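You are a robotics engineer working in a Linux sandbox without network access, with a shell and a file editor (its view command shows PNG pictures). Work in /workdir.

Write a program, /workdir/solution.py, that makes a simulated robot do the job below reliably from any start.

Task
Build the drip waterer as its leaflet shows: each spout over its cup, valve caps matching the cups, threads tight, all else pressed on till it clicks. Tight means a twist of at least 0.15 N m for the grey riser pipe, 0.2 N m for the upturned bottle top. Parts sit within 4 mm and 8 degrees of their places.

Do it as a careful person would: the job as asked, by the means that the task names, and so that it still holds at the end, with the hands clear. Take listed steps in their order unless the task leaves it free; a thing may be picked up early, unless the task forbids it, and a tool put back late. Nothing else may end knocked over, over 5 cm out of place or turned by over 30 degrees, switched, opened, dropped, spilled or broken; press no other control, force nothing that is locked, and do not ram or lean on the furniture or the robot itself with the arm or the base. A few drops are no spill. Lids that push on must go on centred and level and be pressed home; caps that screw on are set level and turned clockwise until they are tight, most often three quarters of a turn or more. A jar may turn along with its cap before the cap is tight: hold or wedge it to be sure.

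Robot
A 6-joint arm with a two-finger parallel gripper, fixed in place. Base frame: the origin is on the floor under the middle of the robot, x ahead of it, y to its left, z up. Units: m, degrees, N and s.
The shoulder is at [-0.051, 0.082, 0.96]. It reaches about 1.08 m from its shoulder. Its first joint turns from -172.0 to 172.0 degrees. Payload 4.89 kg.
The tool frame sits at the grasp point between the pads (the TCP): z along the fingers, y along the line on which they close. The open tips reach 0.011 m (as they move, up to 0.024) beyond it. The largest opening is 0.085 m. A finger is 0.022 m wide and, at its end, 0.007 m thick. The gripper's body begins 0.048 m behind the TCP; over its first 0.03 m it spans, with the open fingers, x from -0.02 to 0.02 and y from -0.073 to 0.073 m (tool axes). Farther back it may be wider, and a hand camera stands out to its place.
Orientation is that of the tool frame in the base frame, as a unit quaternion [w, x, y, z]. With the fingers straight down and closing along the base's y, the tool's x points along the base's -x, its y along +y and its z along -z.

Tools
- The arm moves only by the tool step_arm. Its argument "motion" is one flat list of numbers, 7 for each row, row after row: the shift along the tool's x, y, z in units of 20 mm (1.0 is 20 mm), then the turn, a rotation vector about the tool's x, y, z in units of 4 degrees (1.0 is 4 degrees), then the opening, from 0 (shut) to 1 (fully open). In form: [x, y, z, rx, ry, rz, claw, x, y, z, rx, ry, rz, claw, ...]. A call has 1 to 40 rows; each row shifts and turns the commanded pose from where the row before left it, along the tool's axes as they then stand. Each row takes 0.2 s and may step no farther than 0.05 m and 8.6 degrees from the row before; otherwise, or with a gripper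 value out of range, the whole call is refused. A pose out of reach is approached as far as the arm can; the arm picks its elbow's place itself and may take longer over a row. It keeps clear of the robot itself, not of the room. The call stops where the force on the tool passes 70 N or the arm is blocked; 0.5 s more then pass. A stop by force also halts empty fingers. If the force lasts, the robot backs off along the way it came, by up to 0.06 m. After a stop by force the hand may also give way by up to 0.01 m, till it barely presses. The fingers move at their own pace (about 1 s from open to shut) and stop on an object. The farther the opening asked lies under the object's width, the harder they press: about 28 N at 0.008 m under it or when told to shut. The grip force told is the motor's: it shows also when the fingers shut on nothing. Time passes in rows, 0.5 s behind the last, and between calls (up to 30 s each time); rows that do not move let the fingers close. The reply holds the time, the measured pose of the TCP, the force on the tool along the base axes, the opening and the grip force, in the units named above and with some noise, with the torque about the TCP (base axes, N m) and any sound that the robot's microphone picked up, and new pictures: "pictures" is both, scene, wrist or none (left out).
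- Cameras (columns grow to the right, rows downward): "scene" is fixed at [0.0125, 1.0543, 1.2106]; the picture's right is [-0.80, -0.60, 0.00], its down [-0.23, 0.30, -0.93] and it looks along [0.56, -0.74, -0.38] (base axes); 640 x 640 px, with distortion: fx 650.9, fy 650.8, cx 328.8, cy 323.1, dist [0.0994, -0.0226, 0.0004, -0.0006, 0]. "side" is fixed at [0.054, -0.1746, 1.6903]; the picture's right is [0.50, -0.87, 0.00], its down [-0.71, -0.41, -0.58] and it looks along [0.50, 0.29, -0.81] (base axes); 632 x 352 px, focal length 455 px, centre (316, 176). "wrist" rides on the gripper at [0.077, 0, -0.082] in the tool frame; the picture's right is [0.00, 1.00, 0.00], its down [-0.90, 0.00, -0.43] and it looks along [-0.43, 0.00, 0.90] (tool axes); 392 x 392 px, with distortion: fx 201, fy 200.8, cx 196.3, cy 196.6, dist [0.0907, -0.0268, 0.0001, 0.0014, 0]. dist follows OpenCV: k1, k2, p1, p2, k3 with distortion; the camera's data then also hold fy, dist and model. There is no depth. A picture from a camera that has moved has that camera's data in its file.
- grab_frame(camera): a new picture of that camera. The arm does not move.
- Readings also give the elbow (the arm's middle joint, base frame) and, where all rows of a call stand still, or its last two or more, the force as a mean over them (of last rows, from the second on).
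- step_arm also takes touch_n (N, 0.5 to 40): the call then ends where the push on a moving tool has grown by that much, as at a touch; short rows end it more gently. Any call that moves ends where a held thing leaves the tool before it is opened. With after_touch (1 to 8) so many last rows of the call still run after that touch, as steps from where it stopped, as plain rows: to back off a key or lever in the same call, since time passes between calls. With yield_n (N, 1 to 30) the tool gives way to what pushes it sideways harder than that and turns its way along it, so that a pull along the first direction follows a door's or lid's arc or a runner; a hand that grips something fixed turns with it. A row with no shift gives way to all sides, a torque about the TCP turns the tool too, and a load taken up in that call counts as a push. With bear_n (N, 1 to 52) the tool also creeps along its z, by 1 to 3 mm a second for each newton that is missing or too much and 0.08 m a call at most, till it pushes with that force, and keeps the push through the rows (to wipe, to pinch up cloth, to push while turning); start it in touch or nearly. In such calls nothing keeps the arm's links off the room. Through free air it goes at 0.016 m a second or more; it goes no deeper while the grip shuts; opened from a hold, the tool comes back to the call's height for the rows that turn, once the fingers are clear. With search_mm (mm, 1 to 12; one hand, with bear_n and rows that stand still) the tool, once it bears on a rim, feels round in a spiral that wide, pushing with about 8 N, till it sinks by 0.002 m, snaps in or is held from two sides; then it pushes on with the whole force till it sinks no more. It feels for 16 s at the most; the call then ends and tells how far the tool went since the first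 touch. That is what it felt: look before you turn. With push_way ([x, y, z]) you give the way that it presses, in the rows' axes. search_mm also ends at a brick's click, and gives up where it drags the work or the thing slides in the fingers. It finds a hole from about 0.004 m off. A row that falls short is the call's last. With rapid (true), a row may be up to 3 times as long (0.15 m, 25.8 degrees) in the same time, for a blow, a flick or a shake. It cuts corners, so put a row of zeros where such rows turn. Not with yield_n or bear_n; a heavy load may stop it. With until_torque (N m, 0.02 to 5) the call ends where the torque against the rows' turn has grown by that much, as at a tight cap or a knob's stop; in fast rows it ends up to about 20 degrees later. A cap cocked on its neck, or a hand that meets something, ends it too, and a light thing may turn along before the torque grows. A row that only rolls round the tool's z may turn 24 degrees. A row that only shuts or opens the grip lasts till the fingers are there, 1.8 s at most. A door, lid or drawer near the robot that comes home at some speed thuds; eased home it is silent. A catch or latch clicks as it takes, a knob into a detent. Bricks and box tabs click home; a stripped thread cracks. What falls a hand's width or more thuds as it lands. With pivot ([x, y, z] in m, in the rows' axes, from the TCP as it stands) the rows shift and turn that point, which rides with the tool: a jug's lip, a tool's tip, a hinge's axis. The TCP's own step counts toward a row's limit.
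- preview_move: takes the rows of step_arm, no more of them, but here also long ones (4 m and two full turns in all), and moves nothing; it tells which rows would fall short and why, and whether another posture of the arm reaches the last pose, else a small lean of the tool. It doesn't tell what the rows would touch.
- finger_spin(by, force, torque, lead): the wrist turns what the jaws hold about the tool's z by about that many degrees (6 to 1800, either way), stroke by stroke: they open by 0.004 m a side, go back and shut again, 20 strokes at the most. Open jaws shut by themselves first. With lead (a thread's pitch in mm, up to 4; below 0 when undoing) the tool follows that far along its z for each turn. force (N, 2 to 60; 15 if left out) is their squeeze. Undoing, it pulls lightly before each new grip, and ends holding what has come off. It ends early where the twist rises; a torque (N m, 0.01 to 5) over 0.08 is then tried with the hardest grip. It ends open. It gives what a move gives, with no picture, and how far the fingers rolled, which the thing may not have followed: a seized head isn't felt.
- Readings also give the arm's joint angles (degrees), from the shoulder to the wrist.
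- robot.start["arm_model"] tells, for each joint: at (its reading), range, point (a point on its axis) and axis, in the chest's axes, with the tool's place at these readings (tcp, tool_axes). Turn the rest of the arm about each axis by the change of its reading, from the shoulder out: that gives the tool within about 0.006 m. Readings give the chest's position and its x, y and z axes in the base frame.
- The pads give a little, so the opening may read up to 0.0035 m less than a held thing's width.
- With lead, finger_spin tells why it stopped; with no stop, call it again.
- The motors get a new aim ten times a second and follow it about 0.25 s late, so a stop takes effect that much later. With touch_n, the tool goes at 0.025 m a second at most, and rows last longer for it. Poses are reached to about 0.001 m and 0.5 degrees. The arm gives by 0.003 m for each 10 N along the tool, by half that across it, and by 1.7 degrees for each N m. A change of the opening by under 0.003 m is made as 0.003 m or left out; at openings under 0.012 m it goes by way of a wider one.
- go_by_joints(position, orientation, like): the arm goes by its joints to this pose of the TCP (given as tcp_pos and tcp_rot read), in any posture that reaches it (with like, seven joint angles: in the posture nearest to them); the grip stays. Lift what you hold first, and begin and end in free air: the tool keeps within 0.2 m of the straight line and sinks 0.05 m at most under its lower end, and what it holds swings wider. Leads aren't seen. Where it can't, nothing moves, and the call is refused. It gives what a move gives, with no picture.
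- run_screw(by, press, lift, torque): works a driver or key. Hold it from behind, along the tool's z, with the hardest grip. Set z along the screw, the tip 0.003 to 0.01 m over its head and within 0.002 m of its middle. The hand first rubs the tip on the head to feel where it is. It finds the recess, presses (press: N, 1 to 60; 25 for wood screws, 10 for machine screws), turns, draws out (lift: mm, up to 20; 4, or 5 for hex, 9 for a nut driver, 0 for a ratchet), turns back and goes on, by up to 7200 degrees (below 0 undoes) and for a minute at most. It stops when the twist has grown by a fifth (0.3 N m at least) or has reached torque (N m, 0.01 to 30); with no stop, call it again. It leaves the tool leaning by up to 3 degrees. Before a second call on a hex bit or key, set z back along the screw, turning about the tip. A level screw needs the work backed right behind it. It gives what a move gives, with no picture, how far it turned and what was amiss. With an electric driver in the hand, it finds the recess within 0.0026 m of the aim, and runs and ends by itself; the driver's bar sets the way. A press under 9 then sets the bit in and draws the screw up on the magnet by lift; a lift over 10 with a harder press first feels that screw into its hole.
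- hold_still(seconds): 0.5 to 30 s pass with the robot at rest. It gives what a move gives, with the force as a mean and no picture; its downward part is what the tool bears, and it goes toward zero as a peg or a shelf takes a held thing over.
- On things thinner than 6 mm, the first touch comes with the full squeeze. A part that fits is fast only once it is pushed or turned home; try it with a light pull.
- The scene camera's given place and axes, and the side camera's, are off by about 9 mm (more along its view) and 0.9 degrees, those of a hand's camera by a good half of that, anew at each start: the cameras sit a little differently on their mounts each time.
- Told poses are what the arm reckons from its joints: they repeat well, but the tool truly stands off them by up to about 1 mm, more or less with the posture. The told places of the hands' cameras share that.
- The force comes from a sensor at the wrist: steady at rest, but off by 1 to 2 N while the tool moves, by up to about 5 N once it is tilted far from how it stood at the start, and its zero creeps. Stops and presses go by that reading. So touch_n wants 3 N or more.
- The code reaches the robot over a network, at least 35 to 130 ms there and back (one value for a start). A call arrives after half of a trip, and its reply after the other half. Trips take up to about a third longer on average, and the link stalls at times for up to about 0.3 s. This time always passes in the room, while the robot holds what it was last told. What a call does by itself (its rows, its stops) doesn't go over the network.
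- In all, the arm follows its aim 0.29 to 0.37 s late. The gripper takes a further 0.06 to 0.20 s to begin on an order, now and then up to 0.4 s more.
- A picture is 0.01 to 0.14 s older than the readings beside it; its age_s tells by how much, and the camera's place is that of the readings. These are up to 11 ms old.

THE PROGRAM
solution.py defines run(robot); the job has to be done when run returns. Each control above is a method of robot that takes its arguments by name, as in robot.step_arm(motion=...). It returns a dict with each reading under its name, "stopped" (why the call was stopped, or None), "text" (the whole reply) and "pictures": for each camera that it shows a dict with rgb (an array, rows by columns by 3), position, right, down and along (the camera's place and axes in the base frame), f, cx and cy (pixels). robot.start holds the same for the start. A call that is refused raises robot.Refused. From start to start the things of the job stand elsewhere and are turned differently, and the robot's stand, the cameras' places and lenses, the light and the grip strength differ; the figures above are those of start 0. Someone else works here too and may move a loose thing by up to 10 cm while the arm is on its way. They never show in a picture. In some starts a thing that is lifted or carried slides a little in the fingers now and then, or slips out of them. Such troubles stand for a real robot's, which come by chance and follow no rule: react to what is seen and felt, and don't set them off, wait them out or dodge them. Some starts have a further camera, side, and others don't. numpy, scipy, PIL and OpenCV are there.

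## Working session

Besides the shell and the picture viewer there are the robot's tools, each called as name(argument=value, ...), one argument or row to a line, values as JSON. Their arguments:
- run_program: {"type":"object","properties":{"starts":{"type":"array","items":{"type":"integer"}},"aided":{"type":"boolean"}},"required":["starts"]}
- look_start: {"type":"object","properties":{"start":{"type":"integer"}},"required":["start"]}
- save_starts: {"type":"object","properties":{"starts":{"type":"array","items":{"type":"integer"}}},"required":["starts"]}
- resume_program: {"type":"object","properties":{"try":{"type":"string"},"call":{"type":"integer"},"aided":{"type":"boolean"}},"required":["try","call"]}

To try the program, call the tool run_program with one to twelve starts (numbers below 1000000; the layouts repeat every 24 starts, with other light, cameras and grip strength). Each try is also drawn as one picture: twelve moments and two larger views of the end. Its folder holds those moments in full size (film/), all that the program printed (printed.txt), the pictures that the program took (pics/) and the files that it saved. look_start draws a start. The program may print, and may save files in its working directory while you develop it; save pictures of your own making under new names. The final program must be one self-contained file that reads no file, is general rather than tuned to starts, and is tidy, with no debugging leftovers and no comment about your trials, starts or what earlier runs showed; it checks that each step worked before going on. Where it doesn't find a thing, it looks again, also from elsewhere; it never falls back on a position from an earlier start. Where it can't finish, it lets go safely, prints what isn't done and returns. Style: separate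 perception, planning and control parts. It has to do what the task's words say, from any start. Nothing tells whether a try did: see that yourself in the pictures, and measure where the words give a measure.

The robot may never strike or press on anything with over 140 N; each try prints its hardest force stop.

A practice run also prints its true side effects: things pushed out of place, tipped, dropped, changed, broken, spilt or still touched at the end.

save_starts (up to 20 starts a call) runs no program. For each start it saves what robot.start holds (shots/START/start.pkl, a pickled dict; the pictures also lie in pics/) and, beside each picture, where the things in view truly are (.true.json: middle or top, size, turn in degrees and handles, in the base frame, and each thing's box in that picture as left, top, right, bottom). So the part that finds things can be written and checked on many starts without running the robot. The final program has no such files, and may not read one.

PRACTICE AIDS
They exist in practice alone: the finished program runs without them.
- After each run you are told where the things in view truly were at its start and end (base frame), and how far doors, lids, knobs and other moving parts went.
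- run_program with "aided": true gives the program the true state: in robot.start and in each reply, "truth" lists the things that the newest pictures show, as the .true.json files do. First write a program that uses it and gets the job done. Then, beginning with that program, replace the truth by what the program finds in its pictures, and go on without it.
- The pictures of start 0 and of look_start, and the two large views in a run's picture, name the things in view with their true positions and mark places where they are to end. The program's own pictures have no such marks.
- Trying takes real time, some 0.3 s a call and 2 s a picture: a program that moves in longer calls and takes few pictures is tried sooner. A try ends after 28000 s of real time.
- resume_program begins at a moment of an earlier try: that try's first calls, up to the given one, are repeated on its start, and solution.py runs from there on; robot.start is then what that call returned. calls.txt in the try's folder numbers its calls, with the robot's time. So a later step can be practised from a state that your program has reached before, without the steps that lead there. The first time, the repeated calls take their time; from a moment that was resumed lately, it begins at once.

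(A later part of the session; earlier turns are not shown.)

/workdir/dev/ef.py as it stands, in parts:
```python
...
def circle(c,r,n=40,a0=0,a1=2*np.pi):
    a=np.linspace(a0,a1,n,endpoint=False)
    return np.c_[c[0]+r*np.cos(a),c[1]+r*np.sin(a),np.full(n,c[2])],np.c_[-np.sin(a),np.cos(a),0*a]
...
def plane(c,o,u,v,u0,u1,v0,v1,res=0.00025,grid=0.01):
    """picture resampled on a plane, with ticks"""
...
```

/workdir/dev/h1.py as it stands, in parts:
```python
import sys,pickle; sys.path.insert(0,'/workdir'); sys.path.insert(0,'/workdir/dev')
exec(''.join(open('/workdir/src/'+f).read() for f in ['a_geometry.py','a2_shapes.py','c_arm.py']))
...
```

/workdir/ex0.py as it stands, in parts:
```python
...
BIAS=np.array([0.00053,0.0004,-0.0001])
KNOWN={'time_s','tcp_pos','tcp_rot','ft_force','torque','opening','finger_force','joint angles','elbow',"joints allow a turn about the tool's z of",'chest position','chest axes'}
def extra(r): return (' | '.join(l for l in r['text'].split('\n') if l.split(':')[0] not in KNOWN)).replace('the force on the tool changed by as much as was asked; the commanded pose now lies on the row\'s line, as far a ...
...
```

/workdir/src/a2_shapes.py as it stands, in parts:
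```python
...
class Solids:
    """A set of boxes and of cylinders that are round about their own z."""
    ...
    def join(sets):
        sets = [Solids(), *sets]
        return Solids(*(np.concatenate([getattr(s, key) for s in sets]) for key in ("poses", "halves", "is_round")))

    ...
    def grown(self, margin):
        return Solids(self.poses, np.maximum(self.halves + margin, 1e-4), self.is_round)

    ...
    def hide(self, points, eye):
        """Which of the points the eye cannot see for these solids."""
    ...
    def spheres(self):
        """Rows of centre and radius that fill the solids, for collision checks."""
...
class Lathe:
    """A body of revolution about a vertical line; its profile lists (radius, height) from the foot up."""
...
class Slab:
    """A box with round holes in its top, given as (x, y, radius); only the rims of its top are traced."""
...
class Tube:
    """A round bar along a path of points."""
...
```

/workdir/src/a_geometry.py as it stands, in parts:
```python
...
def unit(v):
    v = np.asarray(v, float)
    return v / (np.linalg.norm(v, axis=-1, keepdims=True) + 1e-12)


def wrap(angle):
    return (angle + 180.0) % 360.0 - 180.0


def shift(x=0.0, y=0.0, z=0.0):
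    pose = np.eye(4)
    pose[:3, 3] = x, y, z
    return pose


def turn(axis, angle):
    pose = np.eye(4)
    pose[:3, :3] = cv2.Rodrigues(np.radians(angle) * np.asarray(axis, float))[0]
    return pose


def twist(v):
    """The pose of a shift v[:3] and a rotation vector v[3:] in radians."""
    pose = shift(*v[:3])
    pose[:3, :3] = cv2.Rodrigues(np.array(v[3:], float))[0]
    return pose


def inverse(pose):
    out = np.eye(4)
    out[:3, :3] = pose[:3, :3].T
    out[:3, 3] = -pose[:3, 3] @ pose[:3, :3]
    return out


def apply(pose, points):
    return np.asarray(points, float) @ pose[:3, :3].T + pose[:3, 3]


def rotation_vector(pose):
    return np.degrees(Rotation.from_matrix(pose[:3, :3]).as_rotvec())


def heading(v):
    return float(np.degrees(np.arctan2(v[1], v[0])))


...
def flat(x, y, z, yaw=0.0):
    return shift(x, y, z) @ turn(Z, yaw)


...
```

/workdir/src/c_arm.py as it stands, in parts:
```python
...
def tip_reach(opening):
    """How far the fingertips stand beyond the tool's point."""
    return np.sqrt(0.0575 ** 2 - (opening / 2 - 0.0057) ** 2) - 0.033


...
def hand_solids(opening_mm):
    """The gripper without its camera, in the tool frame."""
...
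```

```bash
cd /workdir/src
cat > b_models.py <<'E'


# ======================================================================================
# Models of the parts. Each stands on its origin with z up, as it does in the finished waterer.
# ======================================================================================

class Kind:
    """The model of a thing.

    rests: the ways it may rest, as (pose on a level face, [(colour, height) at which to look for it]).
    grips: where the fingers may take it, as (height on its axis, width there, depths of the fingertips).
    symmetric: turning it about its own z changes nothing.
    """

    def __init__(self, shapes, rests=(), grips=(), symmetric=True):
        self.shapes, self.grips, self.symmetric = shapes, grips, symmetric
        self.solids = Solids.join(shape.solids for shape in shapes)
        self.spheres = self.solids.spheres() if grips else None
        ends = np.concatenate([apply(pose, [half, -half]) for pose, half in zip(self.solids.poses, self.solids.halves)])
        self.centre = (ends.min(axis=0) + ends.max(axis=0)) / 2
        self.radius = np.linalg.norm(ends - self.centre, axis=1).max()
        self.rests = [(shift(*-apply(pose, self.centre)[:2]) @ pose, layers) for pose, layers in rests]


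def resting(tilt, height, axis=Y):
    return shift(z=height) @ turn(axis, tilt)


def arc(centre, radii, angles):
    """Points of an ellipse in the x-z plane."""
    angles = np.radians(angles)
    return np.c_[centre[0] + radii[0] * np.cos(angles), 0 * angles, centre[1] + radii[1] * np.sin(angles)]


UPRIGHT = np.eye(4)
COLOUR_ORDER = ("red", "yellow", "blue", "white")
STATIONS = (-0.095, -0.020, 0.055, 0.130)
CUP_ROW, SPOUT_ROW, VALVE_ROW = -0.0417, 0.018, 0.056
STUD_X, DRAIN_X = -0.165, 0.178
SLATE_TOP, SHOULDER_TOP, PIPE_LENGTH, BOTTLE_LENGTH = 0.018, 0.044, 0.110, 0.125
RACK_TOP, RACK_PEGS = 0.012, (-0.09, -0.03, 0.03, 0.09)


def fitting(x, y, body, stem, top):
    profile = [(body, SLATE_TOP), (body, SHOULDER_TOP), (stem, SHOULDER_TOP), (stem, top)]
    return Lathe("brass", profile, (x, y), trust=0.3)


BASE = Kind([Slab("slate", (-0.2, 0.2), (-0.0785, 0.0785), (0, 0.017), trust=0.15),
             Slab("tray", (-0.1317, 0.1667), (-0.0757, -0.0077), (0.017, 0.026),
                  [(x, CUP_ROW, 0.0214) for x in STATIONS]),
             Tube("copper", [(STUD_X, VALVE_ROW, 0.03), (DRAIN_X, VALVE_ROW, 0.03)], 0.006, trust=0.1),
             *(fitting(x, SPOUT_ROW, 0.0085, 0.003, 0.058) for x in STATIONS),
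             *(fitting(x, VALVE_ROW, 0.010, 0.0026, 0.055) for x in STATIONS),
             fitting(STUD_X, VALVE_ROW, 0.016, 0.0073, 0.055), fitting(DRAIN_X, VALVE_ROW, 0.010, 0.005, 0.055)],
            [(UPRIGHT, [("tray", 0.025), ("slate", 0.016)])], symmetric=False)
RACK = Kind([Slab("wood", (-0.040, 0.110), (-0.125, 0.125), (0, RACK_TOP))],
            [(UPRIGHT, [("wood", 0.011)])], symmetric=False)
BLOCK = Kind([Slab("wood", (-0.030, 0.030), (-0.04, 0.04), (0, 0.030), [(0, 0, 0.0066)]),
              Slab("wood", (-0.115, -0.030), (-0.04, 0.04), (0, 0.012)),
              Lathe("wood", [(0.0106, 0.012), (0.0106, 0.0305)], (-0.078, 0))],
             [(UPRIGHT, [("wood", 0.011)])], symmetric=False)


def cup(colour):
    body = [(0.0200, 0), (0.0234, 0.012), (0.0266, 0.024), (0.0270, 0.036), (0.0258, 0.0525)]
    return Kind([Lathe(colour, body), Lathe("plant", [(0.021, 0.0526), (0.020, 0.066), (0.010, 0.074)], trust=0),
                 Tube(colour, arc((0.028, 0.034), (0.014, 0.0125), np.linspace(-85, 85, 6)), 0.003)],
                [(UPRIGHT, [(colour, 0.012), ("plant", 0.062)])], [(0.033, 0.054, (0.009,))], symmetric=False)


def cap(colour, radius, height):
    layers = [(colour, 0.012)]
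    return Kind([Lathe(colour, [(radius, 0), (radius, height)])], [(UPRIGHT, layers)],
                [(0.012, 2 * radius, (0.009, 0.005))])


SPOUT = Kind([Lathe("black", [(0.0088, 0), (0.0088, 0.026)]),
              Tube("copper", [(0, 0, 0.026), *arc((0.030, 0.075), (0.030, 0.030), np.linspace(180, 0, 9))], 0.005),
              Lathe("black", [(0.004, 0.060), (0.0058, 0.066), (0.0058, 0.075)], (0.060, 0), trust=0.5)],
             [], [(0.068, 0.010, (0.018,))], symmetric=False)
PIPE = Kind([Lathe("grey", [(0.016, 0), (0.016, 0.030), (0.012, 0.030), (0.012, 0.0933), (0.014, 0.0933),
                            (0.014, 0.0974), (0.0106, 0.0974), (0.0106, PIPE_LENGTH)])],
            [(UPRIGHT, [("grey", 0.015), ("grey", 0.085)]), (resting(91.7, 0.017), [("grey", 0.016)])],
            [(0.074, 0.024, (0.016, 0.008)), (0.056, 0.024, (0.009,))])
STRAINER = Kind([Lathe("grey", [(0.005, 0), (0.005, 0.0246)], trust=0.5),
                 Lathe("orange", [(0.0083, 0.0246), (0.0083, 0.041)])],
                [(UPRIGHT, [("orange", 0.033)]), (resting(84, 0.005), [("orange", 0.008)])],
                [(0.034, 0.0166, (0.007, 0.004))])
BOTTLE = Kind([Lathe("green", [(0.015, 0), (0.015, 0.022), (0.0205, 0.034), (0.0255, 0.046), (0.0285, 0.058),
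                               (0.0285, BOTTLE_LENGTH)])],
              [(resting(0, 0.012), [("green", 0.06), ("green", 0.12)]), (resting(90, 0.0285), [("green", 0.028)])],
              [(0.105, 0.057, (0.015,)), (0.085, 0.057, (0.018,)), (0.070, 0.057, (0.018,))])
LID = Kind([Lathe("green", [(0.025, 0), (0.025, 0.0055), (0.030, 0.0055), (0.030, 0.0105), (0.009, 0.014),
                            (0.009, 0.030)])],
           [(UPRIGHT, [("green", 0.009)])], [(0.024, 0.018, (0.008, 0.004))])
E
cat > d_view.py <<'E'


# ======================================================================================
# Perception
# ======================================================================================

TABLE_RGB = np.array([0.62, 0.75, 0.86])

# Hue, saturation and brightness (the table's is 0.86) as (low, high, softness), in light balanced on the table.
COLOURS = {
    "table": ((190, 225, 10), (0.17, 0.42, 0.06), (0.25, 9, 0.1)),
    "red": ((342, 368, 8), (0.38, 1, 0.1), (0.2, 9, 0.1)),
    "orange": ((16, 32, 6), (0.55, 1, 0.12), (0.5, 9, 0.2)),
    "yellow": ((42, 62, 6), (0.5, 1, 0.12), (0.25, 9, 0.1)),
    "green": ((115, 165, 12), (0.25, 1, 0.08), (0.25, 9, 0.1)),
    "blue": ((212, 235, 6), (0.52, 1, 0.08), (0.15, 9, 0.08)),
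    "white": ((0, 360, 1), (0, 0.13, 0.06), (0.45, 9, 0.2)),
    "grey": ((0, 360, 1), (0, 0.14, 0.06), (0.3, 0.95, 0.12)),
    "black": ((0, 360, 1), (0, 0.3, 0.1), (0, 0.33, 0.12)),
    "slate": ((0, 360, 1), (0, 0.25, 0.1), (0.1, 0.55, 0.12)),
    "plant": ((0, 360, 1), (0, 1, 0.1), (0, 0.35, 0.15)),
    "tray": ((28, 45, 5), (0.25, 0.65, 0.1), (0.6, 9, 0.2)),
    "wood": ((15, 32, 5), (0.25, 0.7, 0.1), (0.3, 9, 0.15)),
    "brass": ((35, 62, 8), (0.3, 1, 0.15), (0.15, 9, 0.1)),
    "copper": ((10, 32, 6), (0.3, 1, 0.15), (0.15, 9, 0.1)),
}


def told_pose(picture):
    u, _, vt = np.linalg.svd(np.array([picture["right"], picture["down"], picture["along"]], float).T)
    pose = shift(*picture["position"])
    pose[:3, :3] = u @ vt
    return pose


def sample(image, pixels, interpolation=cv2.INTER_LINEAR):
    """The image's values at a grid or a list of pixels."""
    grid = pixels.astype(np.float32).reshape(len(pixels), -1, 2)
    values = cv2.remap(image, grid, None, interpolation, borderMode=cv2.BORDER_REPLICATE)
    return values.reshape(pixels.shape[:-1] + image.shape[2:])


class Camera:
    """The wrist camera: its lens, and what is learnt about its mount and its colours."""

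    def __init__(self, picture):
        self.matrix = np.array([[picture["f"], 0, picture["cx"]], [0, picture.get("fy", picture["f"]), picture["cy"]],
                                [0, 0, 1]], float)
        self.distortion = np.array(picture.get("dist", np.zeros(5)), float)
        self.size = np.array(picture["rgb"].shape[1::-1])
        self.correction = np.eye(4)
        self.table_tints = []

    def pixels(self, points):
        """Where points of the camera's frame show; those far outside the view go far outside the picture."""
        depth = np.maximum(points[..., 2], 1e-4)
        x, y = points[..., 0] / depth, points[..., 1] / depth
        r2 = np.minimum(x * x + y * y, 2.5)
        k1, k2, p1, p2, k3 = self.distortion
        gain = 1 + r2 * (k1 + r2 * (k2 + r2 * k3))
        u, v = x * gain + 2 * p1 * x * y + p2 * (r2 + 2 * x * x), y * gain + p1 * (r2 + 2 * y * y) + 2 * p2 * x * y
        pixels = np.stack([u, v], axis=-1) * self.matrix.diagonal()[:2] + self.matrix[:2, 2]
        return np.where((r2 < 2.5)[..., None], pixels, -1000.0)

    def inside(self, pixels, border=4):
        return ((pixels > border) & (pixels < self.size - 1 - border)).all(axis=-1)

    @functools.lru_cache(maxsize=None)
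    def past_hand(self, opening_mm):
        """A mask of the pixels that surely look past the gripper."""
        grid = np.stack(np.meshgrid(*(np.linspace(0, n - 1, n // 4) for n in self.size)), axis=-1)
        rays = cv2.undistortPoints(grid.reshape(-1, 1, 2), self.matrix, self.distortion).reshape(-1, 2)
        far = apply(CAMERA_MOUNT, 0.2 * np.c_[rays, np.ones(len(rays))])
        hidden = hand_solids(opening_mm).grown(0.005).hide(far, CAMERA_MOUNT[:3, 3])
        return cv2.resize((~hidden).reshape(grid.shape[:2]).astype(np.float32), tuple(self.size))


class View:
    """One picture of the wrist camera."""

    def __init__(self, camera, picture, opening):
        self.camera, self.told, self.opening_mm = camera, told_pose(picture), round(opening * 1000)
        self.tool = self.told @ inverse(CAMERA_MOUNT)
        self.hand = hand_solids(self.opening_mm).grown(0.0012).moved(self.tool)
        self.rgb = picture["rgb"]
        self.gain = self.balance()

    def balance(self):
        """The gains that give the table its known colour, or the usual ones if little of it shows."""
        pixels = self.rgb[::3, ::3].reshape(-1, 3).astype(np.float32) / 255
        hue, saturation, value = cv2.cvtColor(pixels[None], cv2.COLOR_RGB2HSV)[0].T
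        table = pixels[(np.abs(hue - 207) < 25) & (np.abs(saturation - 0.28) < 0.15) & (value > 0.45)]
        if len(table) > 0.1 * len(pixels) or not self.camera.table_tints:
            self.camera.table_tints.append(np.median(table, axis=0) if len(table) else TABLE_RGB)
            level = self.camera.table_tints[-1][1]
        else:
            level = np.median(self.camera.table_tints, axis=0)[1]
        tint = np.median([t / t[1] for t in self.camera.table_tints], axis=0)
        return (TABLE_RGB / tint / level / 255).astype(np.float32)

    @functools.cached_property
    def image(self):
        return cv2.GaussianBlur(self.rgb.astype(np.float32), (0, 0), 0.6)

    @property
    def pose(self):
        return self.told @ self.camera.correction

    @property
    def eye(self):
        return self.pose[:3, 3]

    def project(self, points):
        return self.camera.pixels(apply(inverse(self.pose), points))

    def likeness(self, colour, pixels):
        """From 0 to 1, how well the picture shows that colour at these pixels."""
        rgb = sample(self.image, pixels) * self.gain
        hsv = cv2.cvtColor(rgb.reshape(1, -1, 3), cv2.COLOR_RGB2HSV).reshape(rgb.shape)
        ranges = np.array(COLOURS[colour], np.float32)
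        off = hsv - ranges[:, :2].mean(axis=1)
        off[..., 0] = wrap(off[..., 0])
        return np.clip(1 - (np.abs(off) - (ranges[:, 1] - ranges[:, 0]) / 2) / ranges[:, 2], 0, 1).prod(axis=-1)

    def edges(self, points, tangents, reach):
        """The nearest strong edge across each outline point: its pixel, the normal, its distance and a weight."""
        pixels = self.project(points)
        run = unit(self.project(points + 1e-4 * tangents) - pixels)
        normal = run[:, ::-1] * [1, -1]
        steps = np.arange(-reach - 1, reach + 1.01, 0.25)
        probes = pixels[:, None] + normal[:, None] * steps[:, None]
        profile = sum(sample(self.image, probes + k * run[:, None], cv2.INTER_CUBIC) for k in (-1, 0, 1)) / 3
        slope, steps = np.linalg.norm(profile[:, 4:] - profile[:, :-4], axis=2), steps[2:-2]
        peak = slope[:, 1:-1] * (slope[:, 1:-1] >= np.maximum(slope[:, 2:], slope[:, :-2]))
        best = np.argmax(peak * np.exp(-(steps[1:-1] / reach) ** 2), axis=1)
        rows = np.arange(len(points))
        before, at, after = (slope[rows, best + k] for k in range(3))
        offset = steps[best + 1] + np.clip((before - after) / (before - 2 * at + after - 1e-9) / 8, -0.25, 0.25)
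        return pixels + normal * offset[:, None], normal, offset, np.clip((peak[rows, best] - 3) / 10, 0, 1)
E
cat > e_perceive.py <<'E'


class Thing:
    """A part or a piece of furniture, with its pose and the views that have shown it there."""

    def __init__(self, name, kind, pose=None):
        self.name, self.kind, self.pose = name, kind, pose
        self.views = []

    @property
    def solids(self):
        return self.kind.solids.moved(self.pose)

    @property
    def centre(self):
        return apply(self.pose, self.kind.centre)


def visible(kind, pose, view, others, trace):
    """For each shape, what trace(shape, eye) gives, kept where the view shows it, in the model's frame."""
    back = inverse(pose)
    eye = apply(back, view.eye)
    screen = Solids.join([others, view.hand]).moved(back)
    found = []
    for shape in kind.shapes:
        columns = trace(shape, eye)
        keep = view.camera.inside(view.project(apply(pose, columns[0])))
        rest = Solids.join([screen, *(s.solids for s in kind.shapes if s is not shape)])
        keep[keep] = ~rest.hide(columns[0][keep] + 0.003 * unit(eye - columns[0][keep]), eye)
        found.append([column[keep] for column in columns])
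    return found


def outline(kind, pose, view, others):
    traced = visible(kind, pose, view, others, lambda shape, eye: shape.outline(eye))
    points, tangents, weights = (np.concatenate(column) for column in zip(*traced))
    return points[weights > 0], tangents[weights > 0], weights[weights > 0]


def skin(kind, pose, view, others):
    traced = visible(kind, pose, view, others, lambda shape, eye: [shape.skin(eye)])
    return [(shape.colour, points) for shape, (points,) in zip(kind.shapes, traced) if len(points)]


SLIDING = np.eye(6)[[0, 1, 5]]
LEVEL = np.eye(6)[[0, 1, 2, 5]]
FREE = np.eye(6)


def fit(kind, pose, views, others, freedom, reaches=(3, 2, 1.5), calibrate=False):
    """Moves the model, by the twists in freedom about its centre, till its outline lies on the pictures' edges.

    With calibrate the correction of the camera's mount is fitted along with it.
    """
    camera, count = views[0].camera, len(freedom) + 6 * calibrate
    stiffness = np.r_[np.abs(freedom) @ [1e4, 1e4, 1e4, 10, 10, 10], [1e4, 1e4, 1e4, 1e3, 1e3, 1e3] * calibrate]

    def changed(x):
        centre = shift(*apply(pose, kind.centre))
        moved = centre @ twist(x[:len(freedom)] @ freedom) @ inverse(centre) @ pose
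        return moved, camera.correction @ twist(x[len(freedom):]) if calibrate else camera.correction

    def misses(x):
        moved, correction = changed(x)
        return np.concatenate([((camera.pixels(apply(inverse(view.told @ correction) @ moved, points)) - edge)
                                * normal).sum(axis=1) for view, points, edge, normal, _ in found])

    traced, traced_at = None, pose
    for reach in reaches:
        if traced is None or gap(pose, traced_at)[0] > 0.004 or gap(pose, traced_at)[1] > 3:
            traced, traced_at = [(view, *outline(kind, pose, view, others)) for view in views], pose
        found = []
        for view, points, tangents, weights in traced:
            if len(points):
                edge, normal, _, strength = view.edges(apply(pose, points), tangents @ pose[:3, :3].T, reach)
                found.append((view, points, edge, normal, weights * strength))
        if not found:
            break
        miss, x = misses(np.zeros(count)), np.zeros(count)
        slopes = np.stack([(misses(step) - miss) / 1e-5 for step in np.eye(count) * 1e-5], axis=1)
        trust = np.concatenate([row[-1] for row in found]) * (np.abs(slopes).max(axis=1) < 1e5)
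        for scale in reach * np.array([1, 0.6, 0.4, 0.25, 0.2, 0.2]):
            weight = trust / (1 + ((miss + slopes @ x) / scale) ** 2)
            x = -np.linalg.solve(slopes.T @ (slopes * weight[:, None]) + np.diag(stiffness), slopes.T @ (weight * miss))
        pose, camera.correction = changed(x)
    return pose


def agreement(kind, pose, views, others):
    """The share of the outline that lies on edges, the share of the skin in its colour, and how much shows."""
    edge_sum = edge_count = colour_sum = colour_count = 0.0
    for view in views:
        points, tangents, weights = outline(kind, pose, view, others)
        if len(points):
            _, _, offset, strength = view.edges(apply(pose, points), tangents @ pose[:3, :3].T, 3)
            edge_sum += weights @ (np.minimum(2 * strength, 1) * np.exp(-(offset / 1.2) ** 2))
            edge_count += weights.sum()
        for colour, points in skin(kind, pose, view, others):
            colour_sum += view.likeness(colour, view.project(apply(pose, points))).sum()
            colour_count += len(points)
    return edge_sum / (edge_count + 1e-9), colour_sum / (colour_count + 1e-9), edge_count


class PlanView:
    """Maps of where a colour lies at a given height, fused from several views."""

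    def __init__(self, views, x, y, cell=0.004):
        self.views, self.cell = views, cell
        self.grid = np.stack(np.meshgrid(np.arange(*x, cell), np.arange(*y, cell), [0.0], indexing="ij"), -1)[:, :, 0]

    @functools.lru_cache(maxsize=4)
    def sightings(self, z):
        points, rows = self.grid + z * Z, []
        for view in self.views:
            pixels = view.project(points)
            seen = view.camera.inside(pixels) & (sample(view.camera.past_hand(view.opening_mm), pixels) > 0.99)
            if seen.any():
                rays = unit(view.eye - points[seen])
                rows.append((view, seen, pixels[seen], rays[:, 2] ** 2 / np.linalg.norm(view.eye - points[seen], axis=1)))
        return rows

    def share(self, colour, z):
        total, weights = np.zeros(self.grid.shape[:2], np.float32), np.zeros(self.grid.shape[:2], np.float32)
        for view, seen, pixels, weight in self.sightings(z):
            total[seen] += weight * view.likeness(colour, pixels)
            weights[seen] += weight
        return total / (weights + 1e-6), weights
E
cd /workdir; cat > dev/m.py <<'E'
import sys,pickle,glob,time; sys.path.insert(0,'/workdir'); sys.path.insert(0,'/workdir/dev')
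SRC=sorted(glob.glob('/workdir/src/*.py'),key=lambda f:f.replace('a2_','az_').replace('/a_','/aa_'))
exec(compile(''.join(open(f).read() for f in SRC),'all','exec'))
np.set_printoptions(precision=4,suppress=True,linewidth=200)
LOGS={int(f.split('start')[1].split('/')[0]):f for f in glob.glob('/workdir/runs/01[67]_start*/log.pkl')}
def load(f):
    L=pickle.load(open(LOGS.get(f,f),'rb')); cam=Camera(L[0][2]); V=[]; T={}
    for tag,d,p,t in L:
        v=View(cam,p,d['opening']); v.tag=tag; v.truth=t; V.append(v)
        for x in t or []: T[(x['name'],tuple(x['centre']))]=x
    return cam,V,list(T.values())
def tile(ims,cols,f='v/a.png'):
    h=max(i.shape[0] for i in ims); w=max(i.shape[1] for i in ims)
    M=np.zeros(((len(ims)+cols-1)//cols*h,cols*w,3),np.uint8)
    for k,i in enumerate(ims): M[k//cols*h:k//cols*h+i.shape[0],k%cols*w:k%cols*w+i.shape[1]]=i
    cv2.imwrite('/workdir/'+f,M)
def draw(v,P,scale=3,crop=None,at=None):
    im=cv2.resize(v.rgb[...,::-1],None,fx=scale,fy=scale,interpolation=cv2.INTER_CUBIC)
    uv=v.project(P) if len(P) else np.zeros((0,2))
    for u in (uv+0.5)*scale-0.5:
        if abs(u).max()<5000: cv2.circle(im,(int(round(u[0])),int(round(u[1]))),1,(255,0,255),-1)
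    if crop:
        m=(((np.median(uv,0) if at is None else v.project(np.array([at]))[0])+.5)*scale).astype(int); im=cv2.copyMakeBorder(im,crop,crop,crop,crop,0); m=np.clip(m,0,int(392*scale)); im=im[m[1]:m[1]+2*crop,m[0]:m[0]+2*crop]
    return im
def true_pose(t):
    n=t['name']; c=np.array(t['centre'])
    if 'cup' in n: return flat(c[0],c[1],0.72,t['yaw'])@shift(-0.009)
    if 'spout' in n: return flat(c[0],c[1],0.732,t['yaw']-90)@shift(-0.0285)
    if t['tilt']>45: 
        P=turn(Z,t['yaw'])@turn(Y,t['tilt']); return shift(*c)@P@shift(0,0,-(0.055 if 'pipe' in n else 0.0205))
    return flat(c[0],c[1],t['foot_top_z'][0],t['yaw'])
E
cat > dev/p1.py <<'E'
exec(open('/workdir/dev/m.py').read())
cal={}
for s in sorted(LOGS):
    cam,V,T=load(s); t0=time.time()
    b=true_pose([t for t in T if 'base' in t['name']][0])
    U=[v for v in V if v.tag=='cal' or np.linalg.norm(v.eye[:2]-b[:2,3])<0.25]
    P=fit(BASE,b,U,Solids(),LEVEL,(8,6,4,3,2,1.5,1.5),calibrate=True)
    c=cam.correction; cal[s]=(c,P)
    print(s,len(U),(P[:3,3]-b[:3,3])*1000,round(heading(P[:3,0])-heading(b[:3,0]),2),c[:3,3]*1000,rotation_vector(c),np.round(agreement(BASE,P,U,Solids()),2),np.round(np.median(cam.table_tints,0),2),round(time.time()-t0,1))
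pickle.dump(cal,open('/workdir/dev/cal.pkl','wb'))
E
python3 dev/p1.py
```

```text
50 8 [-0.7443 -0.5661 -1.5865] 0.32 [-2.6335  1.8633  8.1338] [ 0.6515 -0.0999 -0.3499] [   0.86    0.76 1971.34] [0.62 0.69 0.74] 0.5
51 10 [1.0934 0.4048 0.5879] 0.42 [4.7174 0.6514 0.6283] [-0.2406  0.2012 -0.4317] [   0.83    0.68 2527.87] [0.69 0.78 0.82] 0.6
53 8 [-1.2648 -1.3495 -0.5366] -0.51 [ 2.4255 -2.4152  4.0171] [ 0.0883 -0.023  -0.014 ] [   0.86    0.81 2029.1 ] [0.44 0.47 0.54] 0.5
56 8 [-0.456   0.7596 -0.6009] -0.1 [-2.9225  1.1358  7.8646] [ 0.2145 -0.3725  0.1325] [   0.86    0.79 2011.93] [0.61 0.7  0.78] 0.5
57 8 [1.1437 0.1533 0.0753] -0.27 [ 2.6521 -2.8978 -5.2692] [-0.577   0.4885 -0.0721] [   0.86    0.74 2045.96] [0.44 0.49 0.52] 0.5
58 9 [ 0.1351 -0.6013  0.3257] 0.05 [-1.8559  3.3418  7.2704] [-0.4874  0.5505  0.0507] [   0.85    0.7  2265.38] [0.69 0.75 0.81] 0.6
63 8 [-1.1546 -0.0417  0.0583] 0.27 [-0.5266 -1.8094  5.9432] [-0.3715  0.6911  0.1792] [   0.84    0.79 2023.84] [0.56 0.63 0.69] 0.5
64 10 [-0.6886  0.8709  0.1031] 0.29 [ 4.0084  2.0357 -3.7815] [ 0.0123  0.2027 -0.2477] [   0.86    0.72 2557.16] [0.63 0.72 0.78] 0.6
65 9 [ 0.4184 -1.3174 -0.2854] -0.43 [0.2819 0.2562 3.7812] [-0.1208 -0.3119 -0.0686] [   0.86    0.7  2288.4 ] [0.63 0.71 0.74] 0.6
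66 8 [-0.7101  1.0335 -0.541 ] -0.18 [-3.0315  1.8797 -2.4188] [-0.3009  0.0972  0.4444] [   0.86    0.79 2023.19] [0.6  0.67 0.75] 0.5
67 9 [-0.7503 -0.1211 -0.1938] -0.23 [-0.5991  1.5152 -9.8078] [0.8416 0.1294 0.2769] [   0.86    0.77 2277.71] [0.54 0.67 0.75] 0.5
68 8 [ 0.2408 -0.045  -2.7162] 1.07 [-2.7979  1.1789 15.7802] [-0.1611  0.9981 -0.6531] [   0.57    0.83 2030.16] [0.65 0.72 0.77] 0.5
69 9 [-0.5546 -0.468  -0.1011] -0.02 [ 2.9969  0.7645 -0.9932] [0.0562 0.1751 0.5261] [   0.86    0.64 2282.28] [0.75 0.84 0.9 ] 0.5
71 8 [0.5886 1.0793 0.1152] -0.06 [-0.8828  1.2245  0.6926] [-0.3037  0.6472  0.1806] [   0.83    0.78 2087.8 ] [0.47 0.52 0.55] 0.5
```

```bash
cd /workdir; cat > dev/p2.py <<'E'
exec(open('/workdir/dev/m.py').read())
cal=pickle.load(open('/workdir/dev/cal.pkl','rb')); ims=[]
for s in (50,57,67):
    cam,V,T=load(s); cam.correction=cal[s][0]; v=V[8] if s!=67 else V[12]
    w=0.085; tip=tip_reach(w); P=[]
    for sg in (1,-1):
        y0,y1=sg*w/2,sg*(w/2+0.0075)
        for a,b in [((-.011,y0,tip),(.011,y0,tip)),((-.011,y0,tip),(-.011,y0,tip-.0375)),((.011,y0,tip),(.011,y1,tip)),((.011,y1,tip),(.011,y1,tip-.0375)),((.011,y0,tip),(.011,y0,tip-.0375))]:
            P.append(np.linspace(a,b,9))
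    v.rgb=(255*(v.rgb/255.)**0.6).astype(np.uint8)
    im=draw(v,apply(v.tool,np.concatenate(P)),scale=6); ims.append(np.hstack([im[220*6:300*6,40*6:150*6],im[220*6:300*6,245*6:355*6]]))
tile(ims,1)
E
python3 dev/p2.py
```

```text
(no output)
```

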